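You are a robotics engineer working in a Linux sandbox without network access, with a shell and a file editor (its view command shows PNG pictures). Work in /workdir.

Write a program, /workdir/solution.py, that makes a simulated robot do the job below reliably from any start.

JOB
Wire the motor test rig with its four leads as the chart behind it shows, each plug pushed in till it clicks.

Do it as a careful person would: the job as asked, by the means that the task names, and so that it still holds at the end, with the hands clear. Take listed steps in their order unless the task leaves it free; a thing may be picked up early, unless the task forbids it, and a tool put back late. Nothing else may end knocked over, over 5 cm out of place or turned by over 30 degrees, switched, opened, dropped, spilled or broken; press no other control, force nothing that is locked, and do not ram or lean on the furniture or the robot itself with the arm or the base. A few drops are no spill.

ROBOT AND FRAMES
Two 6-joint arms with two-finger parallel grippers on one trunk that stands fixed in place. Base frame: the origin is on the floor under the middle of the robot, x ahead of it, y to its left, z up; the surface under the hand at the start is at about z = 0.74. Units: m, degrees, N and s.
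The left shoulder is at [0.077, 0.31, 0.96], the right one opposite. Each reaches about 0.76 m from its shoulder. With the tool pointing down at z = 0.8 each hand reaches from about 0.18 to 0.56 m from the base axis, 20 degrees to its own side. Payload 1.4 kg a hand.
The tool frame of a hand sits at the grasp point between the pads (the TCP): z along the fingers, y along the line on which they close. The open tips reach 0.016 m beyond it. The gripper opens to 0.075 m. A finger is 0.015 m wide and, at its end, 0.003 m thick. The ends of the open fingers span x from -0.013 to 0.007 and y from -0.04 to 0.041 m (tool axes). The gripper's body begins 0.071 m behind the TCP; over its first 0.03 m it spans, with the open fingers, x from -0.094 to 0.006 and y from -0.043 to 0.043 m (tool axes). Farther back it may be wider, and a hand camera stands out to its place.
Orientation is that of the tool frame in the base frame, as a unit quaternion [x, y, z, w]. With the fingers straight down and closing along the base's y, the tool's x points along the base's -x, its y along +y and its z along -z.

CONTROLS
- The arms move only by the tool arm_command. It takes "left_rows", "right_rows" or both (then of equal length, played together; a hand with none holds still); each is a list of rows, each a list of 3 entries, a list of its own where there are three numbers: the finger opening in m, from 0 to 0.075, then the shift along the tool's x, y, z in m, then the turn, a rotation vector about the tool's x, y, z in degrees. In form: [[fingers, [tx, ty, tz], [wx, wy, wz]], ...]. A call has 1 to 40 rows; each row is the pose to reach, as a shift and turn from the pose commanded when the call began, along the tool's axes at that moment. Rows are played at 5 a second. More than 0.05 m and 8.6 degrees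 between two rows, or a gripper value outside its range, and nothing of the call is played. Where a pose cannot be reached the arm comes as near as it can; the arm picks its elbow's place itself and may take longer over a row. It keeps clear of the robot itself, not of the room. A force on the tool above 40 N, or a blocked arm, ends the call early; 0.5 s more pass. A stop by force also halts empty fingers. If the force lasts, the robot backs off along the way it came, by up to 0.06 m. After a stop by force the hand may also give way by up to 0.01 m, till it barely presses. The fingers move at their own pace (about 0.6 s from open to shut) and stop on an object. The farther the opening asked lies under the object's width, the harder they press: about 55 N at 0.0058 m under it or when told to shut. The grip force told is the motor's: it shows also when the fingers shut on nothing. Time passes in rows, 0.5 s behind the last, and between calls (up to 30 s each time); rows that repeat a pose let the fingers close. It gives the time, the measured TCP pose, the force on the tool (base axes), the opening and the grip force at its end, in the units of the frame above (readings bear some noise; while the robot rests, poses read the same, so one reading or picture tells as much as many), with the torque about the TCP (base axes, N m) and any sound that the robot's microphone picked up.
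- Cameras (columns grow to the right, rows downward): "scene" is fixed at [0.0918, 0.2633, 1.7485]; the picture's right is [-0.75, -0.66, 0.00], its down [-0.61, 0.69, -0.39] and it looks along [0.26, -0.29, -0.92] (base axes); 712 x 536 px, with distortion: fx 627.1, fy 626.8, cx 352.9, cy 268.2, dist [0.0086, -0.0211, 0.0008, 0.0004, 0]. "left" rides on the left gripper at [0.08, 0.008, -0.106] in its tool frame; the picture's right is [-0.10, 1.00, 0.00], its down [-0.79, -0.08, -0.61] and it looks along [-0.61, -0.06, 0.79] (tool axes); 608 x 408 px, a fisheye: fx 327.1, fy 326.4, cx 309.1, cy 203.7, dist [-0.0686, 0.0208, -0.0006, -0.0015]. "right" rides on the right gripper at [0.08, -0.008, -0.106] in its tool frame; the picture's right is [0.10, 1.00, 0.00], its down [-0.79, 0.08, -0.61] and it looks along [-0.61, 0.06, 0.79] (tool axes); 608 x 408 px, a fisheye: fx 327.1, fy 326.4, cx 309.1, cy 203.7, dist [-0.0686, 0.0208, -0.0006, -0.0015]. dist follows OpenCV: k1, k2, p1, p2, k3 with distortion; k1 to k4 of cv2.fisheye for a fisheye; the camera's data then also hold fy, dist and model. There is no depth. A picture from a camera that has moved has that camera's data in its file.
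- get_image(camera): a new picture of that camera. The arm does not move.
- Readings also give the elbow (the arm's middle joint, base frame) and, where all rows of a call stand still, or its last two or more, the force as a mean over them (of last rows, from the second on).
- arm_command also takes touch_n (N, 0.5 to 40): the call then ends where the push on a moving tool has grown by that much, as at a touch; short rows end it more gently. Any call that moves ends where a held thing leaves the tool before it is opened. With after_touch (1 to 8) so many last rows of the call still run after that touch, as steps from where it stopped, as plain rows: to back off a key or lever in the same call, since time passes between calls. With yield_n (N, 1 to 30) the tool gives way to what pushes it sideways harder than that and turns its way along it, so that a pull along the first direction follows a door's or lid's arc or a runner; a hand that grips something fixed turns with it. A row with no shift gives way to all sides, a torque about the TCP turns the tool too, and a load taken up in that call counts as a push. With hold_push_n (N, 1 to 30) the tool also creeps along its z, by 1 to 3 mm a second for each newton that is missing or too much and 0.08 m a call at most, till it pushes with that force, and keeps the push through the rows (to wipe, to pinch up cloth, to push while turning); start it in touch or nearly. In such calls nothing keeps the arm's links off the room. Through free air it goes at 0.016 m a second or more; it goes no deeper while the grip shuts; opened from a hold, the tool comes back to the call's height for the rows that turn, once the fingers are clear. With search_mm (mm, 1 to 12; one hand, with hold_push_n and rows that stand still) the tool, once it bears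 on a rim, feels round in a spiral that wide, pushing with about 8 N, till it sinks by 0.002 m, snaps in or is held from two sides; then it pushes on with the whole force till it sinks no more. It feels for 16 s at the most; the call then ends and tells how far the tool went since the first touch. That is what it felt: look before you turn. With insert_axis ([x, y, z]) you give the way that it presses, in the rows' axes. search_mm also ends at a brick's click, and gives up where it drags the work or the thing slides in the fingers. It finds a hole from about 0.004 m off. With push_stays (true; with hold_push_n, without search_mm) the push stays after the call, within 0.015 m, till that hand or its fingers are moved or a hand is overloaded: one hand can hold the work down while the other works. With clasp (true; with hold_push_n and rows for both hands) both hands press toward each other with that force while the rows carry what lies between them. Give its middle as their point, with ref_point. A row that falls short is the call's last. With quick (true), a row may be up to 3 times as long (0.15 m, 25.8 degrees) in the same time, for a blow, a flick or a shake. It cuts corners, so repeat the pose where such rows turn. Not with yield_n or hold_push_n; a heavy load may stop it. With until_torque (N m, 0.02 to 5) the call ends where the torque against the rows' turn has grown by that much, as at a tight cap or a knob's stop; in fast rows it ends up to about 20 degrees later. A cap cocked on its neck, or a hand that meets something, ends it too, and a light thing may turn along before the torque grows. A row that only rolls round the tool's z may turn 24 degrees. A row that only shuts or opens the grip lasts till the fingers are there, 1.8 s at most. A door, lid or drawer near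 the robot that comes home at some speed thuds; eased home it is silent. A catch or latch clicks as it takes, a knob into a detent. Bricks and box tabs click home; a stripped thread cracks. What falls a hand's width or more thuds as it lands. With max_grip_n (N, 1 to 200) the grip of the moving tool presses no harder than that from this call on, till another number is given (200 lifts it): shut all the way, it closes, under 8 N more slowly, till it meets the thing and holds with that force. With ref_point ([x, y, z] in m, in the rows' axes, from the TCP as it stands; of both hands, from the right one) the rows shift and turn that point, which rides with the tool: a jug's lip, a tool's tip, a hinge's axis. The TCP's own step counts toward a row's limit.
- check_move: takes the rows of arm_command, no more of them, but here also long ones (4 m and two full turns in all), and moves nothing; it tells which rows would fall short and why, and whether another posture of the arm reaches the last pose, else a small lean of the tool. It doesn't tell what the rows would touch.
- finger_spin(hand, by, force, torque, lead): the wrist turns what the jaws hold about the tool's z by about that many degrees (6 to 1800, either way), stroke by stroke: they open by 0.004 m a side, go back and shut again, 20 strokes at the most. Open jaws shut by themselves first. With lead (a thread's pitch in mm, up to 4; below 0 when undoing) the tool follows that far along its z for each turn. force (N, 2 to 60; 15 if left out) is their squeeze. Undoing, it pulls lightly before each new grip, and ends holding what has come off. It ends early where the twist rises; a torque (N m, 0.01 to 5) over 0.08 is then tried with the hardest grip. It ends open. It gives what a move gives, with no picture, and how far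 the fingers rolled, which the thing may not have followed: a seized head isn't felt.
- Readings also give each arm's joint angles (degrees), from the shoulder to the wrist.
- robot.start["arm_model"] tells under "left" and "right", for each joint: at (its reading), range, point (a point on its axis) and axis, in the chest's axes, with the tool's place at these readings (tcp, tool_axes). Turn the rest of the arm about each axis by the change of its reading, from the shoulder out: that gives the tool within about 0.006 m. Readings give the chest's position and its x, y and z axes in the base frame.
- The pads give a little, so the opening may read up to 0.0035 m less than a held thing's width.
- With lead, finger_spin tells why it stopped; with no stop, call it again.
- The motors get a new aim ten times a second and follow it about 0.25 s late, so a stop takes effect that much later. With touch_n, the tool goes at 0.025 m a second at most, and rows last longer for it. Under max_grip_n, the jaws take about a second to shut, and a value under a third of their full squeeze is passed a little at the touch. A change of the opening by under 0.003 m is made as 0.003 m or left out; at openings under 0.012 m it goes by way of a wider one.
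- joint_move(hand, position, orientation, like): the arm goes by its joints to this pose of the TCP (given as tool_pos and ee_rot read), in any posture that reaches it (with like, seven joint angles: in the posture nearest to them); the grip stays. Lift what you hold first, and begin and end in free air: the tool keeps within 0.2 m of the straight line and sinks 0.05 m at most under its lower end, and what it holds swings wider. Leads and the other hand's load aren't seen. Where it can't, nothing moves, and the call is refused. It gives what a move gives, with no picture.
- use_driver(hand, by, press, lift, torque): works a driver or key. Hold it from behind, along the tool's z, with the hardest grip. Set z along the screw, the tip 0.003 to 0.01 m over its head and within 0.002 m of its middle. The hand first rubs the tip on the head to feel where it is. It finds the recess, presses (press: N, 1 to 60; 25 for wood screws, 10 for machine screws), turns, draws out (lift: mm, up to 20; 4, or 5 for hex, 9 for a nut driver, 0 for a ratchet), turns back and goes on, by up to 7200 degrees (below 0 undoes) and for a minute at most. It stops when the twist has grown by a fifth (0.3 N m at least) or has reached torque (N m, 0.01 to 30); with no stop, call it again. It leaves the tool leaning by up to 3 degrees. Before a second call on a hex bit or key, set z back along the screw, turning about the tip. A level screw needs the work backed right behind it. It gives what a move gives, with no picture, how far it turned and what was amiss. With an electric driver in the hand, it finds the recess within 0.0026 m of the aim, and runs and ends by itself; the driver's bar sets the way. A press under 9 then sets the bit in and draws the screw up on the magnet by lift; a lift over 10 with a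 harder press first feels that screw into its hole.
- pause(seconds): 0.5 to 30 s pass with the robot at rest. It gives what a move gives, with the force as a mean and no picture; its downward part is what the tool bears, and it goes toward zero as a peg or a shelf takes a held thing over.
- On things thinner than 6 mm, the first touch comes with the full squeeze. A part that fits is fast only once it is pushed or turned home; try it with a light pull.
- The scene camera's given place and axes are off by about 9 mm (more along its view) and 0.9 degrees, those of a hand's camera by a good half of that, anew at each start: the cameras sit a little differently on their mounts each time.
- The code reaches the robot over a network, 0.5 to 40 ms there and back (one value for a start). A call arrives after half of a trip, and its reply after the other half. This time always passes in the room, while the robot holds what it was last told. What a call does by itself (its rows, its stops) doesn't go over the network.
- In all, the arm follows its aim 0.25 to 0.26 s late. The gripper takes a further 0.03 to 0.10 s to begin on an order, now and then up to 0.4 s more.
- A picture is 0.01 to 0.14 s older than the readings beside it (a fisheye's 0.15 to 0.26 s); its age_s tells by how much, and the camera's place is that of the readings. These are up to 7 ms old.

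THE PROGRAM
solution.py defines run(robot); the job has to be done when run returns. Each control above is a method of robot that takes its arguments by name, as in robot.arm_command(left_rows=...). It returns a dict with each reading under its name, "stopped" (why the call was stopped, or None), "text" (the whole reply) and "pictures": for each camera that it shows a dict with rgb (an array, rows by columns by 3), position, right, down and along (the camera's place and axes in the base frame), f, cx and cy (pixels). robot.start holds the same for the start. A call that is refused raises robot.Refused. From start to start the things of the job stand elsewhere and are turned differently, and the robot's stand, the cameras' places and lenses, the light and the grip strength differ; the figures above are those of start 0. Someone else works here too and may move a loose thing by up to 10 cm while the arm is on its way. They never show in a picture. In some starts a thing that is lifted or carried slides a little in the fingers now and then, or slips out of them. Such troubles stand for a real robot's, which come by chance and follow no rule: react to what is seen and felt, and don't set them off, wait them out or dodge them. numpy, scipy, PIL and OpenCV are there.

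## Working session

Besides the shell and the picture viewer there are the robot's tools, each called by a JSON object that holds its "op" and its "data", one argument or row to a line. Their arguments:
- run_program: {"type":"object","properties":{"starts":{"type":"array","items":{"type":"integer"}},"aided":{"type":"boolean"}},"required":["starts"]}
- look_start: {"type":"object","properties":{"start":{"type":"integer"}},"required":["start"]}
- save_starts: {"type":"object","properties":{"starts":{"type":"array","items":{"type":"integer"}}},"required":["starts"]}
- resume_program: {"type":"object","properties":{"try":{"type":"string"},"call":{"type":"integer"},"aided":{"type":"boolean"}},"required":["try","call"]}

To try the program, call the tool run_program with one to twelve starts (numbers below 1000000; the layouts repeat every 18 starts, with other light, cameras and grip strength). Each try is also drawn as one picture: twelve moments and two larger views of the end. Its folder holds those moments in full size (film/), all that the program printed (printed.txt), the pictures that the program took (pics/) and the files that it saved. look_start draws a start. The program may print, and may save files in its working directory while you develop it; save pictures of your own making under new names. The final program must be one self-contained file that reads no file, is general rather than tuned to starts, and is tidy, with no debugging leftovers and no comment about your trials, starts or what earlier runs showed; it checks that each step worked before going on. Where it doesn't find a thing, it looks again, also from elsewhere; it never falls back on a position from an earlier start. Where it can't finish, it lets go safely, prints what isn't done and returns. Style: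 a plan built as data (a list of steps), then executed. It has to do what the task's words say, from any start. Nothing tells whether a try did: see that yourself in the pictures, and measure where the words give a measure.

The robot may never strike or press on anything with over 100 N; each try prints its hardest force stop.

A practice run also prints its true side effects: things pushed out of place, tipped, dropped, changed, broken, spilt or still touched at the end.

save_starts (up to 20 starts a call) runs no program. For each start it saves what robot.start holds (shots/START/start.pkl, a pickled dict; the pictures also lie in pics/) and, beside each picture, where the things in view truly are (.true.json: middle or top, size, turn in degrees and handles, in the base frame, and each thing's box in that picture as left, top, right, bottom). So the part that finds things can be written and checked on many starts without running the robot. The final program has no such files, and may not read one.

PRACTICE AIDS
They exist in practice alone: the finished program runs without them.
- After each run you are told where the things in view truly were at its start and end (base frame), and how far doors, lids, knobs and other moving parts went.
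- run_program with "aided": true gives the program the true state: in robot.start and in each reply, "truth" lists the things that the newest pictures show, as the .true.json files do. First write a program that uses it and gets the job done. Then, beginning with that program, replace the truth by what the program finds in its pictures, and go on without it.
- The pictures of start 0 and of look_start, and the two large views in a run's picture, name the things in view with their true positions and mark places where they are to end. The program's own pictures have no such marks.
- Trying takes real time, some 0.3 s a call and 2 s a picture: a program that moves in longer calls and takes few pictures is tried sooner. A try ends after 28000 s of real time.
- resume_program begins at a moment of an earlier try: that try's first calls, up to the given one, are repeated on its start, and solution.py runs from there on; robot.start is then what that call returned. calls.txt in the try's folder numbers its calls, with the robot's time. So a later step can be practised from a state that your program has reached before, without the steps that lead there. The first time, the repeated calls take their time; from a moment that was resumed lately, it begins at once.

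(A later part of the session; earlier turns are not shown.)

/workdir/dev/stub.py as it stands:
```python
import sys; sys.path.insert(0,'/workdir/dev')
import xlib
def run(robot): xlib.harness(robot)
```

{"op": "run_program", "data": {
  "starts": [1024,1025,1026,1027,1028,1029,1030,1031,1032,1033,1034,1035]
}}

```text
start 1024: the program ran to its end; ended at 583 s after 309 calls; force stops 0; side effects: none; picture: runs/049_start1024/film.png
truly, at the start (base frame, m): red lead middle [0.352, 0.115, 0.743]; red lead plug middle [0.457, 0.144, 0.745], turned -91.0 degrees; red lead plug middle [0.456, 0.086, 0.745], turned -90.0 degrees; red lead middle [0.307, -0.072, 0.745]; red lead plug middle [0.415, -0.081, 0.746], turned -110.0 degrees; red lead plug middle [0.393, -0.138, 0.745], turned -112.0 degrees; blue lead middle [0.337, -0.043, 0.743]; blue lead plug middle [0.421, 0.03, 0.746], turned -64.0 degrees; blue lead plug middle [0.446, -0.022, 0.746], turned -64.0 degrees; black lead middle [0.376, 0.265, 0.743]; black lead plug middle [0.479, 0.301, 0.745], turned -87.0 degrees; black lead plug middle [0.482, 0.243, 0.745], turned -86.0 degrees; orange motor arm middle [0.35, -0.323, 0.771], turned -88.0 degrees; arm board middle [0.447, -0.325, 0.748], turned -90.0 degrees; blue motor arm middle [0.415, -0.323, 0.771], turned -89.0 degrees; orange motor arm middle [0.479, -0.323, 0.771], turned -91.0 degrees
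truly, at the end (base frame, m): red lead middle [0.427, 0.217, 0.769]; red lead plug middle [0.527, 0.285, 0.782], turned -89.0 degrees; red lead plug middle [0.527, 0.151, 0.782], turned -90.0 degrees; red lead middle [0.425, 0.048, 0.771]; red lead plug middle [0.527, 0.101, 0.782], turned -90.0 degrees; red lead plug middle [0.527, -0.004, 0.782], turned -90.0 degrees; blue lead middle [0.429, 0.13, 0.769]; blue lead plug middle [0.529, 0.21, 0.782], turned -90.0 degrees; blue lead plug middle [0.529, 0.046, 0.782], turned -90.0 degrees; black lead middle [0.424, -0.092, 0.77]; black lead plug middle [0.527, -0.054, 0.782], turned -90.0 degrees; black lead plug middle [0.527, -0.13, 0.782], turned -90.0 degrees; orange motor arm middle [0.35, -0.323, 0.771], turned -88.0 degrees; blue motor arm middle [0.415, -0.323, 0.771], turned -89.0 degrees; orange motor arm middle [0.479, -0.323, 0.771], turned -91.0 degrees; arm board middle [0.447, -0.325, 0.748], turned -90.0 degrees
All eight plugs have clicked home.

start 1025: the program ran to its end; ended at 543 s after 300 calls; force stops 0; side effects: none; picture: runs/049_start1025/film.png
truly, at the start (base frame, m): red lead middle [0.294, -0.001, 0.743]; red lead plug middle [0.396, 0.034, 0.745], turned -87.0 degrees; red lead plug middle [0.4, -0.024, 0.745], turned -87.0 degrees; red lead middle [0.311, -0.227, 0.743]; red lead plug middle [0.402, -0.168, 0.745], turned -72.0 degrees; red lead plug middle [0.419, -0.223, 0.745], turned -72.0 degrees; blue lead middle [0.31, -0.093, 0.743]; blue lead plug middle [0.417, -0.063, 0.746], turned -89.0 degrees; blue lead plug middle [0.418, -0.121, 0.746], turned -89.0 degrees; black lead middle [0.287, 0.224, 0.743]; black lead plug middle [0.395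, 0.219, 0.745], turned -108.0 degrees; black lead plug middle [0.376, 0.164, 0.745], turned -108.0 degrees; arm board middle [0.397, -0.425, 0.748], turned -90.0 degrees; orange motor arm middle [0.3, -0.423, 0.771], turned -88.0 degrees; blue motor arm middle [0.365, -0.423, 0.771], turned -89.0 degrees; orange motor arm middle [0.429, -0.423, 0.771], turned -91.0 degrees
truly, at the end (base frame, m): red lead middle [0.377, 0.118, 0.769]; red lead plug middle [0.477, 0.185, 0.782], turned -90.0 degrees; red lead plug middle [0.477, 0.051, 0.782], turned -90.0 degrees; red lead middle [0.375, -0.052, 0.771]; red lead plug middle [0.477, 0.001, 0.782], turned -89.0 degrees; red lead plug middle [0.477, -0.104, 0.782], turned -90.0 degrees; blue lead middle [0.379, 0.03, 0.769]; blue lead plug middle [0.479, 0.11, 0.782], turned -90.0 degrees; blue lead plug middle [0.479, -0.054, 0.782], turned -90.0 degrees; black lead middle [0.374, -0.192, 0.77]; black lead plug middle [0.477, -0.154, 0.782], turned -90.0 degrees; black lead plug middle [0.477, -0.23, 0.782], turned -90.0 degrees; orange motor arm middle [0.3, -0.423, 0.771], turned -88.0 degrees; blue motor arm middle [0.365, -0.423, 0.771], turned -89.0 degrees; orange motor arm middle [0.429, -0.423, 0.771], turned -91.0 degrees; arm board middle [0.397, -0.425, 0.748], turned -90.0 degrees
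All eight plugs have clicked home.

start 1026: the program ran to its end; ended at 597 s after 326 calls; force stops 0; side effects: none; picture: runs/049_start1026/film.png
truly, at the start (base frame, m): red lead middle [0.333, 0.035, 0.743]; red lead plug middle [0.436, 0.068, 0.745], turned -87.0 degrees; red lead plug middle [0.438, 0.01, 0.745], turned -87.0 degrees; red lead middle [0.285, -0.237, 0.743]; red lead plug middle [0.392, -0.221, 0.745], turned -97.0 degrees; red lead plug middle [0.385, -0.279, 0.745], turned -97.0 degrees; blue lead middle [0.269, -0.138, 0.743]; blue lead plug middle [0.37, -0.094, 0.746], turned -82.0 degrees; blue lead plug middle [0.379, -0.152, 0.746], turned -82.0 degrees; black lead middle [0.272, 0.209, 0.743]; black lead plug middle [0.38, 0.202, 0.745], turned -110.0 degrees; black lead plug middle [0.361, 0.147, 0.745], turned -109.0 degrees; arm board middle [0.397, -0.425, 0.748], turned -90.0 degrees; orange motor arm middle [0.3, -0.423, 0.771], turned -88.0 degrees; blue motor arm middle [0.365, -0.423, 0.771], turned -89.0 degrees; orange motor arm middle [0.429, -0.423, 0.771], turned -91.0 degrees
truly, at the end (base frame, m): red lead middle [0.377, 0.118, 0.77]; red lead plug middle [0.477, 0.185, 0.782], turned -89.0 degrees; red lead plug middle [0.477, 0.051, 0.782], turned -90.0 degrees; red lead middle [0.375, -0.052, 0.771]; red lead plug middle [0.477, 0.001, 0.782], turned -90.0 degrees; red lead plug middle [0.477, -0.104, 0.782], turned -90.0 degrees; blue lead middle [0.379, 0.03, 0.77]; blue lead plug middle [0.479, 0.11, 0.782], turned -90.0 degrees; blue lead plug middle [0.479, -0.054, 0.782], turned -90.0 degrees; black lead middle [0.374, -0.191, 0.771]; black lead plug middle [0.477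, -0.154, 0.782], turned -90.0 degrees; black lead plug middle [0.477, -0.23, 0.782], turned -90.0 degrees; orange motor arm middle [0.3, -0.423, 0.771], turned -88.0 degrees; blue motor arm middle [0.365, -0.423, 0.771], turned -89.0 degrees; orange motor arm middle [0.429, -0.423, 0.771], turned -91.0 degrees; arm board middle [0.397, -0.425, 0.748], turned -90.0 degrees
Setback: something keeps the fingers from getting down beside the plug
All eight plugs have clicked home.

start 1027: the program ran to its end; ended at 545 s after 298 calls; force stops 0; side effects: none; picture: runs/049_start1027/film.png
truly, at the start (base frame, m): red lead middle [0.337, -0.01, 0.746]; red lead plug middle [0.44, -0.012, 0.745], turned -106.0 degrees; red lead plug middle [0.438, -0.037, 0.745], turned -91.0 degrees; red lead middle [0.3, -0.347, 0.743]; red lead plug middle [0.388, -0.292, 0.745], turned -67.0 degrees; red lead plug middle [0.411, -0.345, 0.745], turned -67.0 degrees; blue lead middle [0.317, -0.149, 0.743]; blue lead plug middle [0.427, -0.15, 0.746], turned -105.0 degrees; blue lead plug middle [0.412, -0.206, 0.746], turned -105.0 degrees; black lead middle [0.327, 0.06, 0.746]; black lead plug middle [0.408, 0.127, 0.745], turned -65.0 degrees; black lead plug middle [0.423, 0.101, 0.746], turned -53.0 degrees; arm board middle [0.397, -0.475, 0.748], turned -90.0 degrees; blue motor arm middle [0.365, -0.473, 0.771], turned -89.0 degrees; orange motor arm middle [0.3, -0.473, 0.771], turned -88.0 degrees; orange motor arm middle [0.429, -0.473, 0.771], turned -91.0 degrees
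truly, at the end (base frame, m): red lead middle [0.377, 0.068, 0.768]; red lead plug middle [0.477, 0.135, 0.782], turned -90.0 degrees; red lead plug middle [0.477, 0.001, 0.782], turned -90.0 degrees; red lead middle [0.376, -0.092, 0.772]; red lead plug middle [0.477, -0.049, 0.782], turned -90.0 degrees; red lead plug middle [0.477, -0.154, 0.782], turned -90.0 degrees; blue lead middle [0.38, -0.02, 0.769]; blue lead plug middle [0.479, 0.06, 0.782], turned -90.0 degrees; blue lead plug middle [0.479, -0.104, 0.782], turned -90.0 degrees; black lead middle [0.376, -0.237, 0.764]; black lead plug middle [0.477, -0.204, 0.782], turned -90.0 degrees; black lead plug middle [0.477, -0.28, 0.782], turned -90.0 degrees; orange motor arm middle [0.3, -0.473, 0.771], turned -88.0 degrees; blue motor arm middle [0.365, -0.473, 0.771], turned -89.0 degrees; arm board middle [0.397, -0.475, 0.748], turned -90.0 degrees; orange motor arm middle [0.429, -0.473, 0.771], turned -91.0 degrees
All eight plugs have clicked home.

start 1028: the program ran to its end; ended at 528 s after 292 calls; force stops 0; side effects: none; picture: runs/049_start1028/film.png
truly, at the start (base frame, m): red lead middle [0.271, 0.01, 0.743]; red lead plug middle [0.379, 0.015, 0.745], turned -102.0 degrees; red lead plug middle [0.368, -0.037, 0.745], turned -100.0 degrees; red lead middle [0.25, -0.212, 0.743]; red lead plug middle [0.356, -0.23, 0.745], turned -115.0 degrees; red lead plug middle [0.331, -0.283, 0.745], turned -115.0 degrees; blue lead middle [0.29, -0.077, 0.743]; blue lead plug middle [0.397, -0.107, 0.746], turned -119.0 degrees; blue lead plug middle [0.366, -0.156, 0.746], turned -122.0 degrees; black lead middle [0.315, 0.134, 0.743]; black lead plug middle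 [0.42, 0.159, 0.745], turned -92.0 degrees; black lead plug middle [0.418, 0.101, 0.745], turned -92.0 degrees; arm board middle [0.397, -0.475, 0.748], turned -90.0 degrees; orange motor arm middle [0.3, -0.473, 0.771], turned -88.0 degrees; blue motor arm middle [0.365, -0.473, 0.771], turned -89.0 degrees; orange motor arm middle [0.429, -0.473, 0.771], turned -91.0 degrees
truly, at the end (base frame, m): red lead middle [0.377, 0.068, 0.769]; red lead plug middle [0.477, 0.135, 0.782], turned -90.0 degrees; red lead plug middle [0.477, 0.001, 0.782], turned -90.0 degrees; red lead middle [0.375, -0.102, 0.771]; red lead plug middle [0.477, -0.049, 0.782], turned -90.0 degrees; red lead plug middle [0.477, -0.154, 0.782], turned -90.0 degrees; blue lead middle [0.379, -0.02, 0.77]; blue lead plug middle [0.479, 0.06, 0.782], turned -90.0 degrees; blue lead plug middle [0.479, -0.104, 0.782], turned -90.0 degrees; black lead middle [0.374, -0.242, 0.77]; black lead plug middle [0.477, -0.204, 0.782], turned -90.0 degrees; black lead plug middle [0.477, -0.28, 0.782], turned -90.0 degrees; orange motor arm middle [0.3, -0.473, 0.771], turned -88.0 degrees; blue motor arm middle [0.365, -0.473, 0.771], turned -89.0 degrees; arm board middle [0.397, -0.475, 0.748], turned -90.0 degrees; orange motor arm middle [0.429, -0.473, 0.771], turned -91.0 degrees
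All eight plugs have clicked home.

start 1029: the program ran to its end; ended at 612 s after 329 calls; force stops 0; side effects: none; picture: runs/049_start1029/film.png
truly, at the start (base frame, m): red lead middle [0.359, 0.077, 0.746]; red lead plug middle [0.432, 0.157, 0.745], turned -59.0 degrees; red lead plug middle [0.463, 0.108, 0.746], turned -58.0 degrees; red lead middle [0.363, -0.074, 0.743]; red lead plug middle [0.471, -0.078, 0.745], turned -107.0 degrees; red lead plug middle [0.454, -0.133, 0.745], turned -107.0 degrees; blue lead middle [0.361, 0.041, 0.743]; blue lead plug middle [0.473, 0.052, 0.746], turned -97.0 degrees; blue lead plug middle [0.46, -0.003, 0.746], turned -98.0 degrees; black lead middle [0.374, 0.216, 0.743]; black lead plug middle [0.467, 0.271, 0.745], turned -75.0 degrees; black lead plug middle [0.482, 0.215, 0.745], turned -75.0 degrees; orange motor arm middle [0.35, -0.323, 0.771], turned -88.0 degrees; arm board middle [0.447, -0.325, 0.748], turned -90.0 degrees; blue motor arm middle [0.415, -0.323, 0.771], turned -89.0 degrees; orange motor arm middle [0.479, -0.323, 0.771], turned -91.0 degrees
truly, at the end (base frame, m): red lead middle [0.427, 0.218, 0.768]; red lead plug middle [0.527, 0.285, 0.782], turned -90.0 degrees; red lead plug middle [0.527, 0.151, 0.782], turned -90.0 degrees; red lead middle [0.425, 0.048, 0.772]; red lead plug middle [0.527, 0.101, 0.782], turned -90.0 degrees; red lead plug middle [0.527, -0.004, 0.782], turned -90.0 degrees; blue lead middle [0.429, 0.13, 0.77]; blue lead plug middle [0.529, 0.21, 0.782], turned -90.0 degrees; blue lead plug middle [0.529, 0.046, 0.782], turned -91.0 degrees; black lead middle [0.424, -0.092, 0.77]; black lead plug middle [0.527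, -0.054, 0.782], turned -90.0 degrees; black lead plug middle [0.527, -0.13, 0.782], turned -90.0 degrees; orange motor arm middle [0.35, -0.323, 0.771], turned -88.0 degrees; blue motor arm middle [0.415, -0.323, 0.771], turned -89.0 degrees; orange motor arm middle [0.479, -0.323, 0.771], turned -91.0 degrees; arm board middle [0.447, -0.325, 0.748], turned -90.0 degrees
All eight plugs have clicked home.

start 1030: the program ran to its end; ended at 470 s after 262 calls; force stops 0; side effects: none; picture: runs/049_start1030/film.png
truly, at the start (base frame, m): red lead middle [0.269, 0.047, 0.743]; red lead plug middle [0.376, 0.066, 0.745], turned -95.0 degrees; red lead plug middle [0.37, 0.008, 0.745], turned -95.0 degrees; red lead middle [0.283, -0.194, 0.745]; red lead plug middle [0.388, -0.194, 0.746], turned -105.0 degrees; red lead plug middle [0.383, -0.228, 0.745], turned -94.0 degrees; blue lead middle [0.308, -0.118, 0.743]; blue lead plug middle [0.398, -0.051, 0.746], turned -66.0 degrees; blue lead plug middle [0.417, -0.105, 0.746], turned -70.0 degrees; black lead middle [0.271, 0.2, 0.743]; black lead plug middle [0.379, 0.209, 0.745], turned -100.0 degrees; black lead plug middle [0.368, 0.152, 0.745], turned -100.0 degrees; arm board middle [0.397, -0.425, 0.748], turned -90.0 degrees; blue motor arm middle [0.365, -0.423, 0.771], turned -89.0 degrees; orange motor arm middle [0.3, -0.423, 0.771], turned -88.0 degrees; orange motor arm middle [0.429, -0.423, 0.771], turned -91.0 degrees
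truly, at the end (base frame, m): red lead middle [0.377, 0.118, 0.769]; red lead plug middle [0.477, 0.185, 0.782], turned -90.0 degrees; red lead plug middle [0.477, 0.051, 0.782], turned -90.0 degrees; red lead middle [0.375, -0.052, 0.771]; red lead plug middle [0.477, 0.001, 0.782], turned -90.0 degrees; red lead plug middle [0.477, -0.104, 0.782], turned -90.0 degrees; blue lead middle [0.379, 0.03, 0.77]; blue lead plug middle [0.479, 0.11, 0.782], turned -90.0 degrees; blue lead plug middle [0.479, -0.054, 0.782], turned -90.0 degrees; black lead middle [0.374, -0.192, 0.77]; black lead plug middle [0.477, -0.154, 0.782], turned -90.0 degrees; black lead plug middle [0.477, -0.23, 0.782], turned -90.0 degrees; orange motor arm middle [0.3, -0.423, 0.771], turned -88.0 degrees; blue motor arm middle [0.365, -0.423, 0.771], turned -89.0 degrees; orange motor arm middle [0.429, -0.423, 0.771], turned -91.0 degrees; arm board middle [0.397, -0.425, 0.748], turned -90.0 degrees
All eight plugs have clicked home.

start 1031: the program ran to its end; ended at 591 s after 332 calls; force stops 0; side effects: none; picture: runs/049_start1031/film.png
truly, at the start (base frame, m): red lead middle [0.292, -0.01, 0.745]; red lead plug middle [0.374, 0.062, 0.745], turned -64.0 degrees; red lead plug middle [0.398, 0.009, 0.746], turned -63.0 degrees; red lead middle [0.321, -0.177, 0.743]; red lead plug middle [0.426, -0.153, 0.745], turned -93.0 degrees; red lead plug middle [0.423, -0.211, 0.745], turned -93.0 degrees; blue lead middle [0.294, -0.075, 0.743]; blue lead plug middle [0.402, -0.051, 0.746], turned -93.0 degrees; blue lead plug middle [0.399, -0.109, 0.746], turned -93.0 degrees; black lead middle [0.311, 0.2, 0.743]; black lead plug middle [0.418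, 0.212, 0.745], turned -99.0 degrees; black lead plug middle [0.409, 0.155, 0.745], turned -99.0 degrees; arm board middle [0.397, -0.425, 0.748], turned -90.0 degrees; orange motor arm middle [0.3, -0.423, 0.771], turned -88.0 degrees; blue motor arm middle [0.365, -0.423, 0.771], turned -89.0 degrees; orange motor arm middle [0.429, -0.423, 0.771], turned -91.0 degrees
truly, at the end (base frame, m): red lead middle [0.377, 0.118, 0.769]; red lead plug middle [0.477, 0.185, 0.782], turned -90.0 degrees; red lead plug middle [0.477, 0.051, 0.782], turned -90.0 degrees; red lead middle [0.375, -0.052, 0.771]; red lead plug middle [0.477, 0.001, 0.782], turned -90.0 degrees; red lead plug middle [0.477, -0.104, 0.782], turned -90.0 degrees; blue lead middle [0.379, 0.03, 0.77]; blue lead plug middle [0.479, 0.11, 0.782], turned -90.0 degrees; blue lead plug middle [0.479, -0.054, 0.782], turned -90.0 degrees; black lead middle [0.374, -0.192, 0.77]; black lead plug middle [0.477, -0.154, 0.782], turned -90.0 degrees; black lead plug middle [0.477, -0.23, 0.782], turned -90.0 degrees; orange motor arm middle [0.3, -0.423, 0.771], turned -88.0 degrees; blue motor arm middle [0.365, -0.423, 0.771], turned -89.0 degrees; orange motor arm middle [0.429, -0.423, 0.771], turned -91.0 degrees; arm board middle [0.397, -0.425, 0.748], turned -90.0 degrees
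All eight plugs have clicked home.

start 1032: the program ran to its end; ended at 552 s after 299 calls; force stops 0; side effects: none; picture: runs/049_start1032/film.png
truly, at the start (base frame, m): red lead middle [0.317, 0.033, 0.743]; red lead plug middle [0.421, 0.064, 0.745], turned -89.0 degrees; red lead plug middle [0.422, 0.006, 0.745], turned -89.0 degrees; red lead middle [0.315, -0.234, 0.743]; red lead plug middle [0.422, -0.217, 0.745], turned -96.0 degrees; red lead plug middle [0.416, -0.275, 0.745], turned -96.0 degrees; blue lead middle [0.292, -0.096, 0.743]; blue lead plug middle [0.402, -0.08, 0.746], turned -97.0 degrees; blue lead plug middle [0.395, -0.138, 0.746], turned -97.0 degrees; black lead middle [0.296, 0.121, 0.743]; black lead plug middle [0.383, 0.187, 0.745], turned -69.0 degrees; black lead plug middle [0.404, 0.133, 0.745], turned -68.0 degrees; arm board middle [0.397, -0.425, 0.748], turned -90.0 degrees; orange motor arm middle [0.3, -0.423, 0.771], turned -88.0 degrees; blue motor arm middle [0.365, -0.423, 0.771], turned -89.0 degrees; orange motor arm middle [0.429, -0.423, 0.771], turned -91.0 degrees
truly, at the end (base frame, m): red lead middle [0.377, 0.118, 0.768]; red lead plug middle [0.477, 0.185, 0.782], turned -90.0 degrees; red lead plug middle [0.477, 0.051, 0.782], turned -90.0 degrees; red lead middle [0.375, -0.052, 0.771]; red lead plug middle [0.477, 0.001, 0.782], turned -90.0 degrees; red lead plug middle [0.477, -0.104, 0.782], turned -90.0 degrees; blue lead middle [0.379, 0.03, 0.769]; blue lead plug middle [0.479, 0.11, 0.782], turned -90.0 degrees; blue lead plug middle [0.479, -0.054, 0.782], turned -90.0 degrees; black lead middle [0.374, -0.192, 0.77]; black lead plug middle [0.477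, -0.154, 0.782], turned -90.0 degrees; black lead plug middle [0.477, -0.23, 0.782], turned -90.0 degrees; orange motor arm middle [0.3, -0.423, 0.771], turned -88.0 degrees; blue motor arm middle [0.365, -0.423, 0.771], turned -89.0 degrees; orange motor arm middle [0.429, -0.423, 0.771], turned -91.0 degrees; arm board middle [0.397, -0.425, 0.748], turned -90.0 degrees
All eight plugs have clicked home.

start 1033: the program ran to its end; ended at 785 s after 451 calls; force stops 0; side effects: none; picture: runs/049_start1033/film.png
truly, at the start (base frame, m): red lead middle [0.373, 0.008, 0.743]; red lead plug middle [0.458, 0.074, 0.745], turned -68.0 degrees; red lead plug middle [0.48, 0.021, 0.745], turned -68.0 degrees; red lead middle [0.334, -0.23, 0.743]; red lead plug middle [0.422, -0.168, 0.745], turned -70.0 degrees; red lead plug middle [0.442, -0.222, 0.745], turned -70.0 degrees; blue lead middle [0.346, -0.105, 0.743]; blue lead plug middle [0.44, -0.047, 0.746], turned -74.0 degrees; blue lead plug middle [0.456, -0.103, 0.746], turned -74.0 degrees; black lead middle [0.307, 0.13, 0.743]; black lead plug middle [0.397, 0.189, 0.745], turned -72.0 degrees; black lead plug middle [0.415, 0.134, 0.745], turned -72.0 degrees; orange motor arm middle [0.35, -0.423, 0.771], turned -88.0 degrees; arm board middle [0.447, -0.425, 0.748], turned -90.0 degrees; blue motor arm middle [0.415, -0.423, 0.771], turned -89.0 degrees; spare anticlockwise propeller middle [0.08, 0.443, 0.606], turned 0.0 degrees
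truly, at the end (base frame, m): red lead middle [0.427, 0.118, 0.768]; red lead plug middle [0.527, 0.185, 0.782], turned -90.0 degrees; red lead plug middle [0.527, 0.051, 0.782], turned -90.0 degrees; red lead middle [0.425, -0.052, 0.773]; red lead plug middle [0.527, 0.001, 0.782], turned -90.0 degrees; red lead plug middle [0.527, -0.104, 0.783], turned -90.0 degrees; blue lead middle [0.429, 0.03, 0.769]; blue lead plug middle [0.529, 0.11, 0.782], turned -90.0 degrees; blue lead plug middle [0.529, -0.054, 0.782], turned -90.0 degrees; black lead middle [0.424, -0.193, 0.765]; black lead plug middle [0.527, -0.154, 0.781], turned -89.0 degrees; black lead plug middle [0.527, -0.23, 0.782], turned -90.0 degrees; orange motor arm middle [0.35, -0.423, 0.771], turned -88.0 degrees; blue motor arm middle [0.415, -0.423, 0.771], turned -89.0 degrees; arm board middle [0.447, -0.425, 0.748], turned -90.0 degrees; orange motor arm middle [0.479, -0.423, 0.771], turned -91.0 degrees
Setback: the right arm was stopped
Setback: the fingers don't hold the plug as they should
Setback: the fingers don't hold the plug as they should
Setback: the fingers don't hold the plug as they should
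Setback: something keeps the fingers from getting down beside the plug
Setback: something keeps the fingers from getting down beside the plug
All eight plugs have clicked home.

start 1034: the program ran to its end; ended at 616 s after 324 calls; force stops 0; side effects: none; picture: runs/049_start1034/film.png
truly, at the start (base frame, m): red lead middle [0.272, -0.02, 0.743]; red lead plug middle [0.364, 0.035, 0.745], turned -76.0 degrees; red lead plug middle [0.381, -0.02, 0.745], turned -74.0 degrees; red lead middle [0.244, -0.191, 0.743]; red lead plug middle [0.349, -0.164, 0.745], turned -91.0 degrees; red lead plug middle [0.348, -0.222, 0.745], turned -91.0 degrees; blue lead middle [0.264, -0.101, 0.743]; blue lead plug middle [0.366, -0.077, 0.746], turned -94.0 degrees; blue lead plug middle [0.374, -0.125, 0.746], turned -88.0 degrees; black lead middle [0.291, 0.144, 0.743]; black lead plug middle [0.399, 0.15, 0.745], turned -103.0 degrees; black lead plug middle [0.387, 0.094, 0.745], turned -102.0 degrees; arm board middle [0.397, -0.425, 0.748], turned -90.0 degrees; orange motor arm middle [0.3, -0.423, 0.771], turned -88.0 degrees; blue motor arm middle [0.365, -0.423, 0.771], turned -89.0 degrees; orange motor arm middle [0.429, -0.423, 0.771], turned -91.0 degrees
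truly, at the end (base frame, m): red lead middle [0.377, 0.118, 0.768]; red lead plug middle [0.477, 0.185, 0.782], turned -90.0 degrees; red lead plug middle [0.477, 0.051, 0.782], turned -90.0 degrees; red lead middle [0.375, -0.052, 0.772]; red lead plug middle [0.477, 0.001, 0.782], turned -90.0 degrees; red lead plug middle [0.477, -0.104, 0.782], turned -90.0 degrees; blue lead middle [0.379, 0.03, 0.769]; blue lead plug middle [0.479, 0.11, 0.782], turned -90.0 degrees; blue lead plug middle [0.479, -0.054, 0.782], turned -90.0 degrees; black lead middle [0.374, -0.192, 0.769]; black lead plug middle [0.477, -0.154, 0.782], turned -90.0 degrees; black lead plug middle [0.477, -0.23, 0.782], turned -90.0 degrees; orange motor arm middle [0.3, -0.423, 0.771], turned -88.0 degrees; blue motor arm middle [0.365, -0.423, 0.771], turned -89.0 degrees; orange motor arm middle [0.429, -0.423, 0.771], turned -91.0 degrees; arm board middle [0.397, -0.425, 0.748], turned -90.0 degrees
All eight plugs have clicked home.

start 1035: the program ran to its end; ended at 559 s after 313 calls; force stops 0; side effects: none; picture: runs/049_start1035/film.png
truly, at the start (base frame, m): red lead middle [0.288, -0.011, 0.743]; red lead plug middle [0.382, 0.044, 0.745], turned -76.0 degrees; red lead plug middle [0.396, -0.012, 0.745], turned -75.0 degrees; red lead middle [0.28, -0.143, 0.745]; red lead plug middle [0.387, -0.161, 0.746], turned -115.0 degrees; red lead plug middle [0.36, -0.217, 0.745], turned -117.0 degrees; blue lead middle [0.307, -0.11, 0.743]; blue lead plug middle [0.405, -0.059, 0.746], turned -77.0 degrees; blue lead plug middle [0.418, -0.116, 0.746], turned -80.0 degrees; black lead middle [0.271, 0.136, 0.743]; black lead plug middle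 [0.361, 0.196, 0.745], turned -72.0 degrees; black lead plug middle [0.379, 0.141, 0.745], turned -72.0 degrees; arm board middle [0.397, -0.425, 0.748], turned -90.0 degrees; orange motor arm middle [0.3, -0.423, 0.771], turned -88.0 degrees; blue motor arm middle [0.365, -0.423, 0.771], turned -89.0 degrees; orange motor arm middle [0.429, -0.423, 0.771], turned -91.0 degrees
truly, at the end (base frame, m): red lead middle [0.377, 0.117, 0.768]; red lead plug middle [0.477, 0.185, 0.782], turned -90.0 degrees; red lead plug middle [0.477, 0.051, 0.782], turned -90.0 degrees; red lead middle [0.374, -0.052, 0.773]; red lead plug middle [0.477, 0.001, 0.782], turned -90.0 degrees; red lead plug middle [0.477, -0.104, 0.783], turned -90.0 degrees; blue lead middle [0.379, 0.029, 0.769]; blue lead plug middle [0.479, 0.11, 0.782], turned -90.0 degrees; blue lead plug middle [0.479, -0.054, 0.782], turned -90.0 degrees; black lead middle [0.374, -0.192, 0.77]; black lead plug middle [0.477, -0.154, 0.782], turned -90.0 degrees; black lead plug middle [0.477, -0.23, 0.782], turned -89.0 degrees; orange motor arm middle [0.3, -0.423, 0.771], turned -88.0 degrees; blue motor arm middle [0.365, -0.423, 0.771], turned -89.0 degrees; orange motor arm middle [0.429, -0.423, 0.771], turned -91.0 degrees; arm board middle [0.397, -0.425, 0.748], turned -90.0 degrees
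All eight plugs have clicked home.
```

```bash
cd /workdir/runs; ls 049_start1033 | head; head -c 900 049_start1033/calls.txt; echo; echo ...; cat 04[89]_start*/calls.txt | sed -E 's/[-0-9.]+/N/g' | cut -c1-160 | sort | uniq -c | sort -rn | head -30
```

```text
calls.txt
film
film.png
pics
printed.txt
solution.py
1 2.4 s arm_command
2 3.1 s joint_move
3 6.0 s arm_command
4 6.8 s joint_move
5 6.8 s get_image
6 12.4 s arm_command
7 16.5 s arm_command
8 16.5 s get_image
9 21.4 s arm_command
10 25.2 s arm_command
11 25.2 s get_image
12 30.6 s arm_command
13 34.1 s arm_command
14 34.1 s get_image
15 38.4 s arm_command
16 40.7 s arm_command
17 44.4 s arm_command
18 44.4 s get_image
19 50.5 s arm_command
20 54.9 s arm_command
21 54.9 s get_image
22 57.4 s arm_command
23 58.6 s arm_command
24 59.7 s arm_command
25 59.7 s get_image
26 62.0 s arm_command
27 62.1 s get_image
28 64.0 s arm_command
29 65.5 s arm_command
30 65.5 s get_image
31 67.6 s arm_command
32 70.0 s arm_command
33 72.3 s arm_command
34 72.3 s get_image
35 74.3 s arm_command
36 75.9 s arm_command
37 77.4 s arm_command
38 80.3 s arm_command
39 80.4 s get_image
40 85.2 s arm_command
41 85.2 s get_image
42 87.8 s arm_command
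43 88.9 s arm_co
...
   4608 N N s arm_command
   2831 N N s get_image
    125 N N s joint_move
```

```bash
cd /workdir/dev; cat raw.py; ls ../runs/049_start1033/pics | grep -c png; ls ../runs/049_start1033/pics | grep png | tr '\n' ' ' | sed 's/.png//g' | cut -c1-2500; cat ../runs/049_start1033/printed.txt
```

```text
# python raw.py RUN.START "[picture indices]" [columns] : the program's own pictures, turned upright
from xlib import *
run=rundir(sys.argv[1]); want=eval(sys.argv[2]); cols=int(sys.argv[3]) if len(sys.argv)>3 else 4; z=float(sys.argv[4]) if len(sys.argv)>4 else 0.66
F=sorted((f for f in glob.glob(f'{run}/pics/*.png') if not os.path.basename(f).startswith('000')),key=lambda f:int(os.path.basename(f).split('_')[0]))
C=[l.split() for l in open(run+'/calls.txt') if 'get_image' in l]
if want=='high':
    want=[k for k,f in enumerate(F) if json.load(open(f[:-3]+'json'))['position'][2]>1.03]; print(want)
T=[]
for k in want:
    im=cv2.imread(F[k]); im=(255*(im/230).clip(0,1)**0.8).astype(np.uint8); im=np.ascontiguousarray(cv2.resize(im,None,fx=z,fy=z,interpolation=cv2.INTER_AREA)[::-1,::-1])
    cv2.putText(im,f"{k} c{C[k][0]} {C[k][1]}s",(5,18),0,0.6,(255,255,255),2); T.append(im)
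sheet(T,cols)
158
000_left 000_right 000_scene 006_right 010_left 014_right 018_left 024_left 028_right 033_right 035_right 039_right 044_right 050_right 053_right 056_right 059_right 064_right 070_right 074_left 078_right 082_right 084_right 091_right 093_right 095_right 098_right 100_right 102_right 104_right 110_right 113_right 117_right 119_right 124_right 126_right 129_right 131_right 133_right 135_right 142_left 145_left 149_left 151_left 154_left 159_left 161_left 163_left 166_left 168_left 170_left 175_left 178_left 181_left 183_left 187_left 190_left 192_left 194_left 196_left 198_left 203_left 205_left 208_left 210_left 215_left 217_left 219_left 221_left 224_left 226_left 228_left 230_left 236_right 238_right 241_right 243_right 246_right 251_right 253_right 255_right 257_right 260_right 262_right 267_right 269_right 273_right 275_right 279_right 282_right 284_right 286_right 288_right 290_right 293_right 297_right 299_right 304_right 306_right 310_right 317_right 319_right 325_right 327_right 332_right 334_right 339_right 342_right 347_right 349_right 354_right 356_right 360_right 363_right 368_right 370_right 376_right 378_right 382_right 385_right 390_right 392_right 397_right 399_right 403_right 406_right 411_right 413_right 420_right 422_right 426_right 429_right 432_right 435_right 437_right 439_right 441_right 443_right 445_right 447_right 450_right 452_right 458_left 460_left 462_left 465_right 467_right 470_right 472_right 476_right 478_right 481_right 487_left 489_left 491_left 495_right 497_right 499_right 
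Setback: the right arm was stopped
Setback: the fingers don't hold the plug as they should
Setback: the fingers don't hold the plug as they should
Setback: the fingers don't hold the plug as they should
Setback: something keeps the fingers from getting down beside the plug
Setback: something keeps the fingers from getting down beside the plug
All eight plugs have clicked home.
```

View /workdir/runs/049_start1033/film.png

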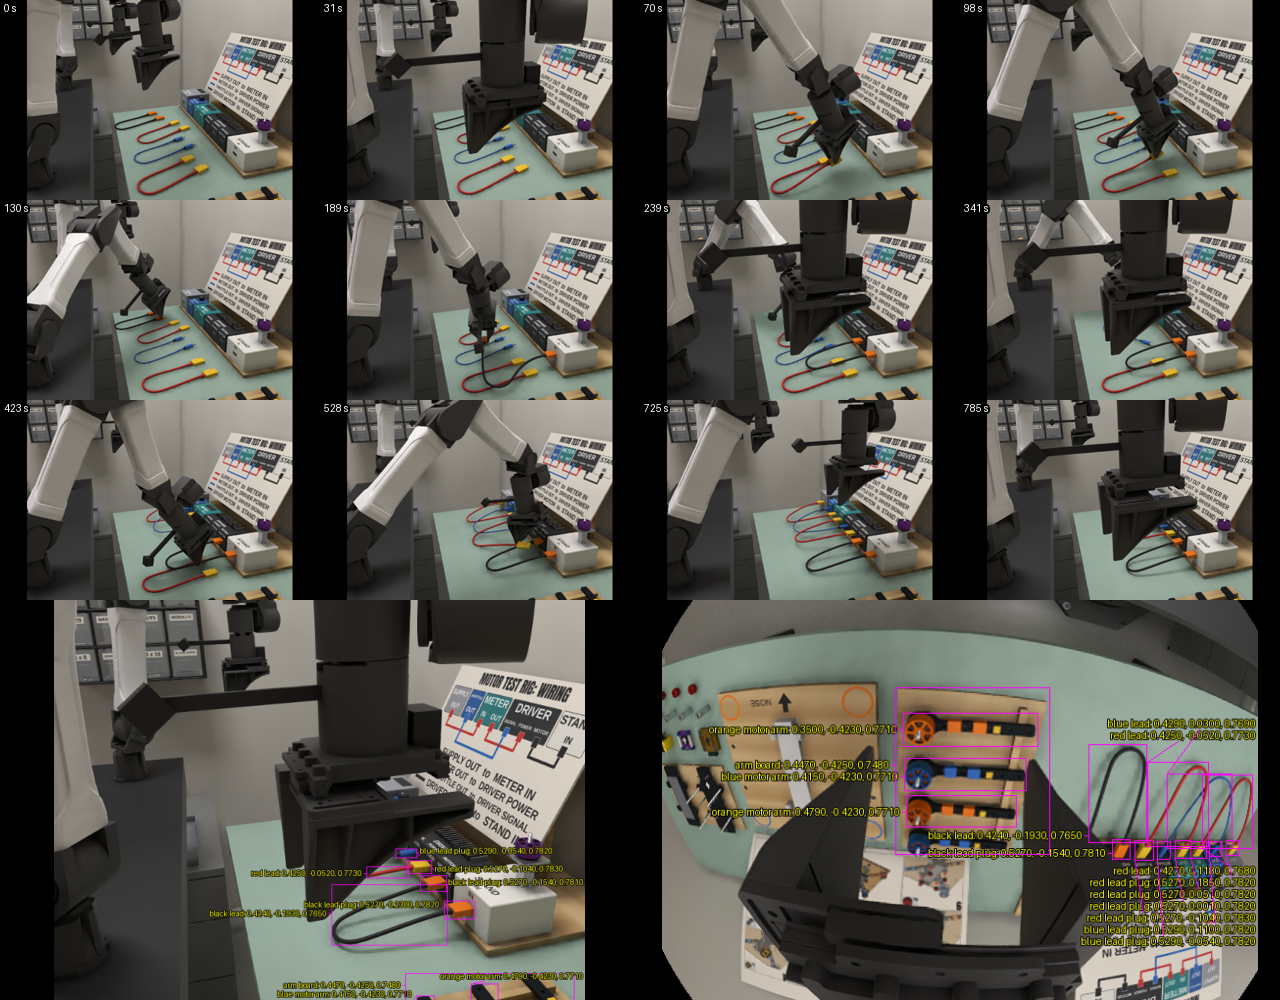

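```bash
cd /workdir && cmp solution.py dev/old/solution_048.py && cp dev/stub.py solution.py
```

```text
(no output)
```

{"op": "run_program", "data": {
  "starts": [1033,1014,1019,1012],
  "aided": true
}}

```text
start 1033: the program ran to its end; ended at 631 s after 356 calls; force stops 0; side effects: none; picture: runs/050_start1033/film.png
truly, at the start (base frame, m): red lead middle [0.373, 0.008, 0.743]; red lead plug middle [0.458, 0.074, 0.745], turned -68.0 degrees; red lead plug middle [0.48, 0.021, 0.745], turned -68.0 degrees; red lead middle [0.334, -0.23, 0.743]; red lead plug middle [0.422, -0.168, 0.745], turned -70.0 degrees; red lead plug middle [0.442, -0.222, 0.745], turned -70.0 degrees; blue lead middle [0.346, -0.105, 0.743]; blue lead plug middle [0.44, -0.047, 0.746], turned -74.0 degrees; blue lead plug middle [0.456, -0.103, 0.746], turned -74.0 degrees; black lead middle [0.307, 0.13, 0.743]; black lead plug middle [0.397, 0.189, 0.745], turned -72.0 degrees; black lead plug middle [0.415, 0.134, 0.745], turned -72.0 degrees; orange motor arm middle [0.35, -0.423, 0.771], turned -88.0 degrees; arm board middle [0.447, -0.425, 0.748], turned -90.0 degrees; blue motor arm middle [0.415, -0.423, 0.771], turned -89.0 degrees; spare anticlockwise propeller middle [0.08, 0.443, 0.606], turned 0.0 degrees
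truly, at the end (base frame, m): red lead middle [0.427, 0.118, 0.769]; red lead plug middle [0.527, 0.185, 0.782], turned -90.0 degrees; red lead plug middle [0.527, 0.051, 0.782], turned -90.0 degrees; red lead middle [0.425, -0.052, 0.771]; red lead plug middle [0.527, 0.001, 0.782], turned -90.0 degrees; red lead plug middle [0.527, -0.104, 0.782], turned -90.0 degrees; blue lead middle [0.43, 0.03, 0.769]; blue lead plug middle [0.529, 0.11, 0.782], turned -90.0 degrees; blue lead plug middle [0.529, -0.054, 0.782], turned -90.0 degrees; black lead middle [0.426, -0.188, 0.763]; black lead plug middle [0.527, -0.154, 0.782], turned -90.0 degrees; black lead plug middle [0.527, -0.23, 0.782], turned -90.0 degrees; orange motor arm middle [0.35, -0.423, 0.771], turned -88.0 degrees; blue motor arm middle [0.415, -0.423, 0.771], turned -89.0 degrees; arm board middle [0.447, -0.425, 0.748], turned -90.0 degrees; orange motor arm middle [0.479, -0.423, 0.771], turned -91.0 degrees
Setback: the left arm was stopped
All eight plugs have clicked home.
seen in:8 calls 356 t 631 cpu 49 setbacks 1 dabs 25 snaps 8

start 1014: the program ran to its end; ended at 537 s after 288 calls; force stops 0; side effects: none; picture: runs/050_start1014/film.png
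truly, at the start (base frame, m): red lead middle [0.317, 0.033, 0.743]; red lead plug middle [0.421, 0.064, 0.745], turned -89.0 degrees; red lead plug middle [0.422, 0.006, 0.745], turned -89.0 degrees; red lead middle [0.315, -0.234, 0.743]; red lead plug middle [0.422, -0.217, 0.745], turned -96.0 degrees; red lead plug middle [0.416, -0.275, 0.745], turned -96.0 degrees; blue lead middle [0.292, -0.096, 0.743]; blue lead plug middle [0.402, -0.08, 0.746], turned -97.0 degrees; blue lead plug middle [0.395, -0.138, 0.746], turned -97.0 degrees; black lead middle [0.296, 0.121, 0.743]; black lead plug middle [0.383, 0.187, 0.745], turned -69.0 degrees; black lead plug middle [0.404, 0.133, 0.745], turned -68.0 degrees; arm board middle [0.397, -0.425, 0.748], turned -90.0 degrees; orange motor arm middle [0.3, -0.423, 0.771], turned -88.0 degrees; blue motor arm middle [0.365, -0.423, 0.771], turned -89.0 degrees; orange motor arm middle [0.429, -0.423, 0.771], turned -91.0 degrees
truly, at the end (base frame, m): red lead middle [0.377, 0.118, 0.768]; red lead plug middle [0.477, 0.185, 0.782], turned -90.0 degrees; red lead plug middle [0.477, 0.051, 0.782], turned -90.0 degrees; red lead middle [0.375, -0.052, 0.771]; red lead plug middle [0.477, 0.001, 0.782], turned -90.0 degrees; red lead plug middle [0.477, -0.104, 0.782], turned -90.0 degrees; blue lead middle [0.379, 0.03, 0.77]; blue lead plug middle [0.479, 0.11, 0.782], turned -90.0 degrees; blue lead plug middle [0.479, -0.054, 0.782], turned -91.0 degrees; black lead middle [0.374, -0.192, 0.77]; black lead plug middle [0.477, -0.154, 0.782], turned -90.0 degrees; black lead plug middle [0.477, -0.23, 0.782], turned -90.0 degrees; orange motor arm middle [0.3, -0.423, 0.771], turned -88.0 degrees; blue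 motor arm middle [0.365, -0.423, 0.771], turned -89.0 degrees; orange motor arm middle [0.429, -0.423, 0.771], turned -91.0 degrees; arm board middle [0.397, -0.425, 0.748], turned -90.0 degrees
Setback: the left arm was stopped
All eight plugs have clicked home.
seen in:8 calls 288 t 537 cpu 38 setbacks 1 dabs 12 snaps 8

start 1019: the program ran to its end; ended at 581 s after 317 calls; force stops 0; side effects: none; picture: runs/050_start1019/film.png
truly, at the start (base frame, m): red lead middle [0.308, 0.076, 0.743]; red lead plug middle [0.418, 0.061, 0.745], turned -119.0 degrees; red lead plug middle [0.39, 0.01, 0.745], turned -119.0 degrees; red lead middle [0.299, -0.231, 0.743]; red lead plug middle [0.407, -0.237, 0.745], turned -109.0 degrees; red lead plug middle [0.389, -0.292, 0.745], turned -109.0 degrees; blue lead middle [0.292, -0.078, 0.743]; blue lead plug middle [0.395, -0.037, 0.746], turned -83.0 degrees; blue lead plug middle [0.402, -0.094, 0.746], turned -83.0 degrees; black lead middle [0.24, 0.156, 0.743]; black lead plug middle [0.347, 0.175, 0.745], turned -96.0 degrees; black lead plug middle [0.341, 0.117, 0.745], turned -96.0 degrees; arm board middle [0.397, -0.425, 0.748], turned -90.0 degrees; orange motor arm middle [0.3, -0.423, 0.771], turned -88.0 degrees; blue motor arm middle [0.365, -0.423, 0.771], turned -89.0 degrees; orange motor arm middle [0.429, -0.423, 0.771], turned -91.0 degrees
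truly, at the end (base frame, m): red lead middle [0.377, 0.112, 0.768]; red lead plug middle [0.477, 0.185, 0.782], turned -89.0 degrees; red lead plug middle [0.477, 0.051, 0.782], turned -90.0 degrees; red lead middle [0.375, -0.052, 0.771]; red lead plug middle [0.477, 0.001, 0.782], turned -90.0 degrees; red lead plug middle [0.477, -0.104, 0.782], turned -90.0 degrees; blue lead middle [0.379, 0.029, 0.769]; blue lead plug middle [0.479, 0.11, 0.782], turned -90.0 degrees; blue lead plug middle [0.479, -0.054, 0.782], turned -90.0 degrees; black lead middle [0.374, -0.192, 0.77]; black lead plug middle [0.477, -0.154, 0.782], turned -90.0 degrees; black lead plug middle [0.477, -0.23, 0.782], turned -90.0 degrees; orange motor arm middle [0.3, -0.423, 0.771], turned -88.0 degrees; blue motor arm middle [0.365, -0.423, 0.771], turned -89.0 degrees; orange motor arm middle [0.429, -0.423, 0.771], turned -91.0 degrees; arm board middle [0.397, -0.425, 0.748], turned -90.0 degrees
Setback: something keeps the fingers from getting down beside the plug
All eight plugs have clicked home.
seen in:8 calls 317 t 580 cpu 45 setbacks 1 dabs 23 snaps 8

start 1012: the program ran to its end; ended at 452 s after 254 calls; force stops 0; side effects: none; picture: runs/050_start1012/film.png
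truly, at the start (base frame, m): red lead middle [0.269, 0.047, 0.743]; red lead plug middle [0.376, 0.066, 0.745], turned -95.0 degrees; red lead plug middle [0.37, 0.008, 0.745], turned -95.0 degrees; red lead middle [0.283, -0.194, 0.745]; red lead plug middle [0.388, -0.194, 0.746], turned -105.0 degrees; red lead plug middle [0.383, -0.228, 0.745], turned -94.0 degrees; blue lead middle [0.308, -0.118, 0.743]; blue lead plug middle [0.398, -0.051, 0.746], turned -66.0 degrees; blue lead plug middle [0.417, -0.105, 0.746], turned -70.0 degrees; black lead middle [0.271, 0.2, 0.743]; black lead plug middle [0.379, 0.209, 0.745], turned -100.0 degrees; black lead plug middle [0.368, 0.152, 0.745], turned -100.0 degrees; arm board middle [0.397, -0.425, 0.748], turned -90.0 degrees; orange motor arm middle [0.3, -0.423, 0.771], turned -88.0 degrees; blue motor arm middle [0.365, -0.423, 0.771], turned -89.0 degrees; orange motor arm middle [0.429, -0.423, 0.771], turned -91.0 degrees
truly, at the end (base frame, m): red lead middle [0.377, 0.118, 0.768]; red lead plug middle [0.477, 0.185, 0.782], turned -90.0 degrees; red lead plug middle [0.477, 0.051, 0.782], turned -90.0 degrees; red lead middle [0.375, -0.052, 0.771]; red lead plug middle [0.477, 0.001, 0.782], turned -90.0 degrees; red lead plug middle [0.477, -0.104, 0.782], turned -90.0 degrees; blue lead middle [0.38, 0.03, 0.769]; blue lead plug middle [0.479, 0.11, 0.782], turned -90.0 degrees; blue lead plug middle [0.479, -0.054, 0.782], turned -90.0 degrees; black lead middle [0.374, -0.192, 0.77]; black lead plug middle [0.477, -0.154, 0.782], turned -90.0 degrees; black lead plug middle [0.477, -0.23, 0.782], turned -90.0 degrees; orange motor arm middle [0.3, -0.423, 0.771], turned -88.0 degrees;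 blue motor arm middle [0.365, -0.423, 0.771], turned -89.0 degrees; orange motor arm middle [0.429, -0.423, 0.771], turned -91.0 degrees; arm board middle [0.397, -0.425, 0.748], turned -90.0 degrees
All eight plugs have clicked home.
seen in:8 calls 254 t 452 cpu 35 setbacks 0 dabs 13 snaps 8
```

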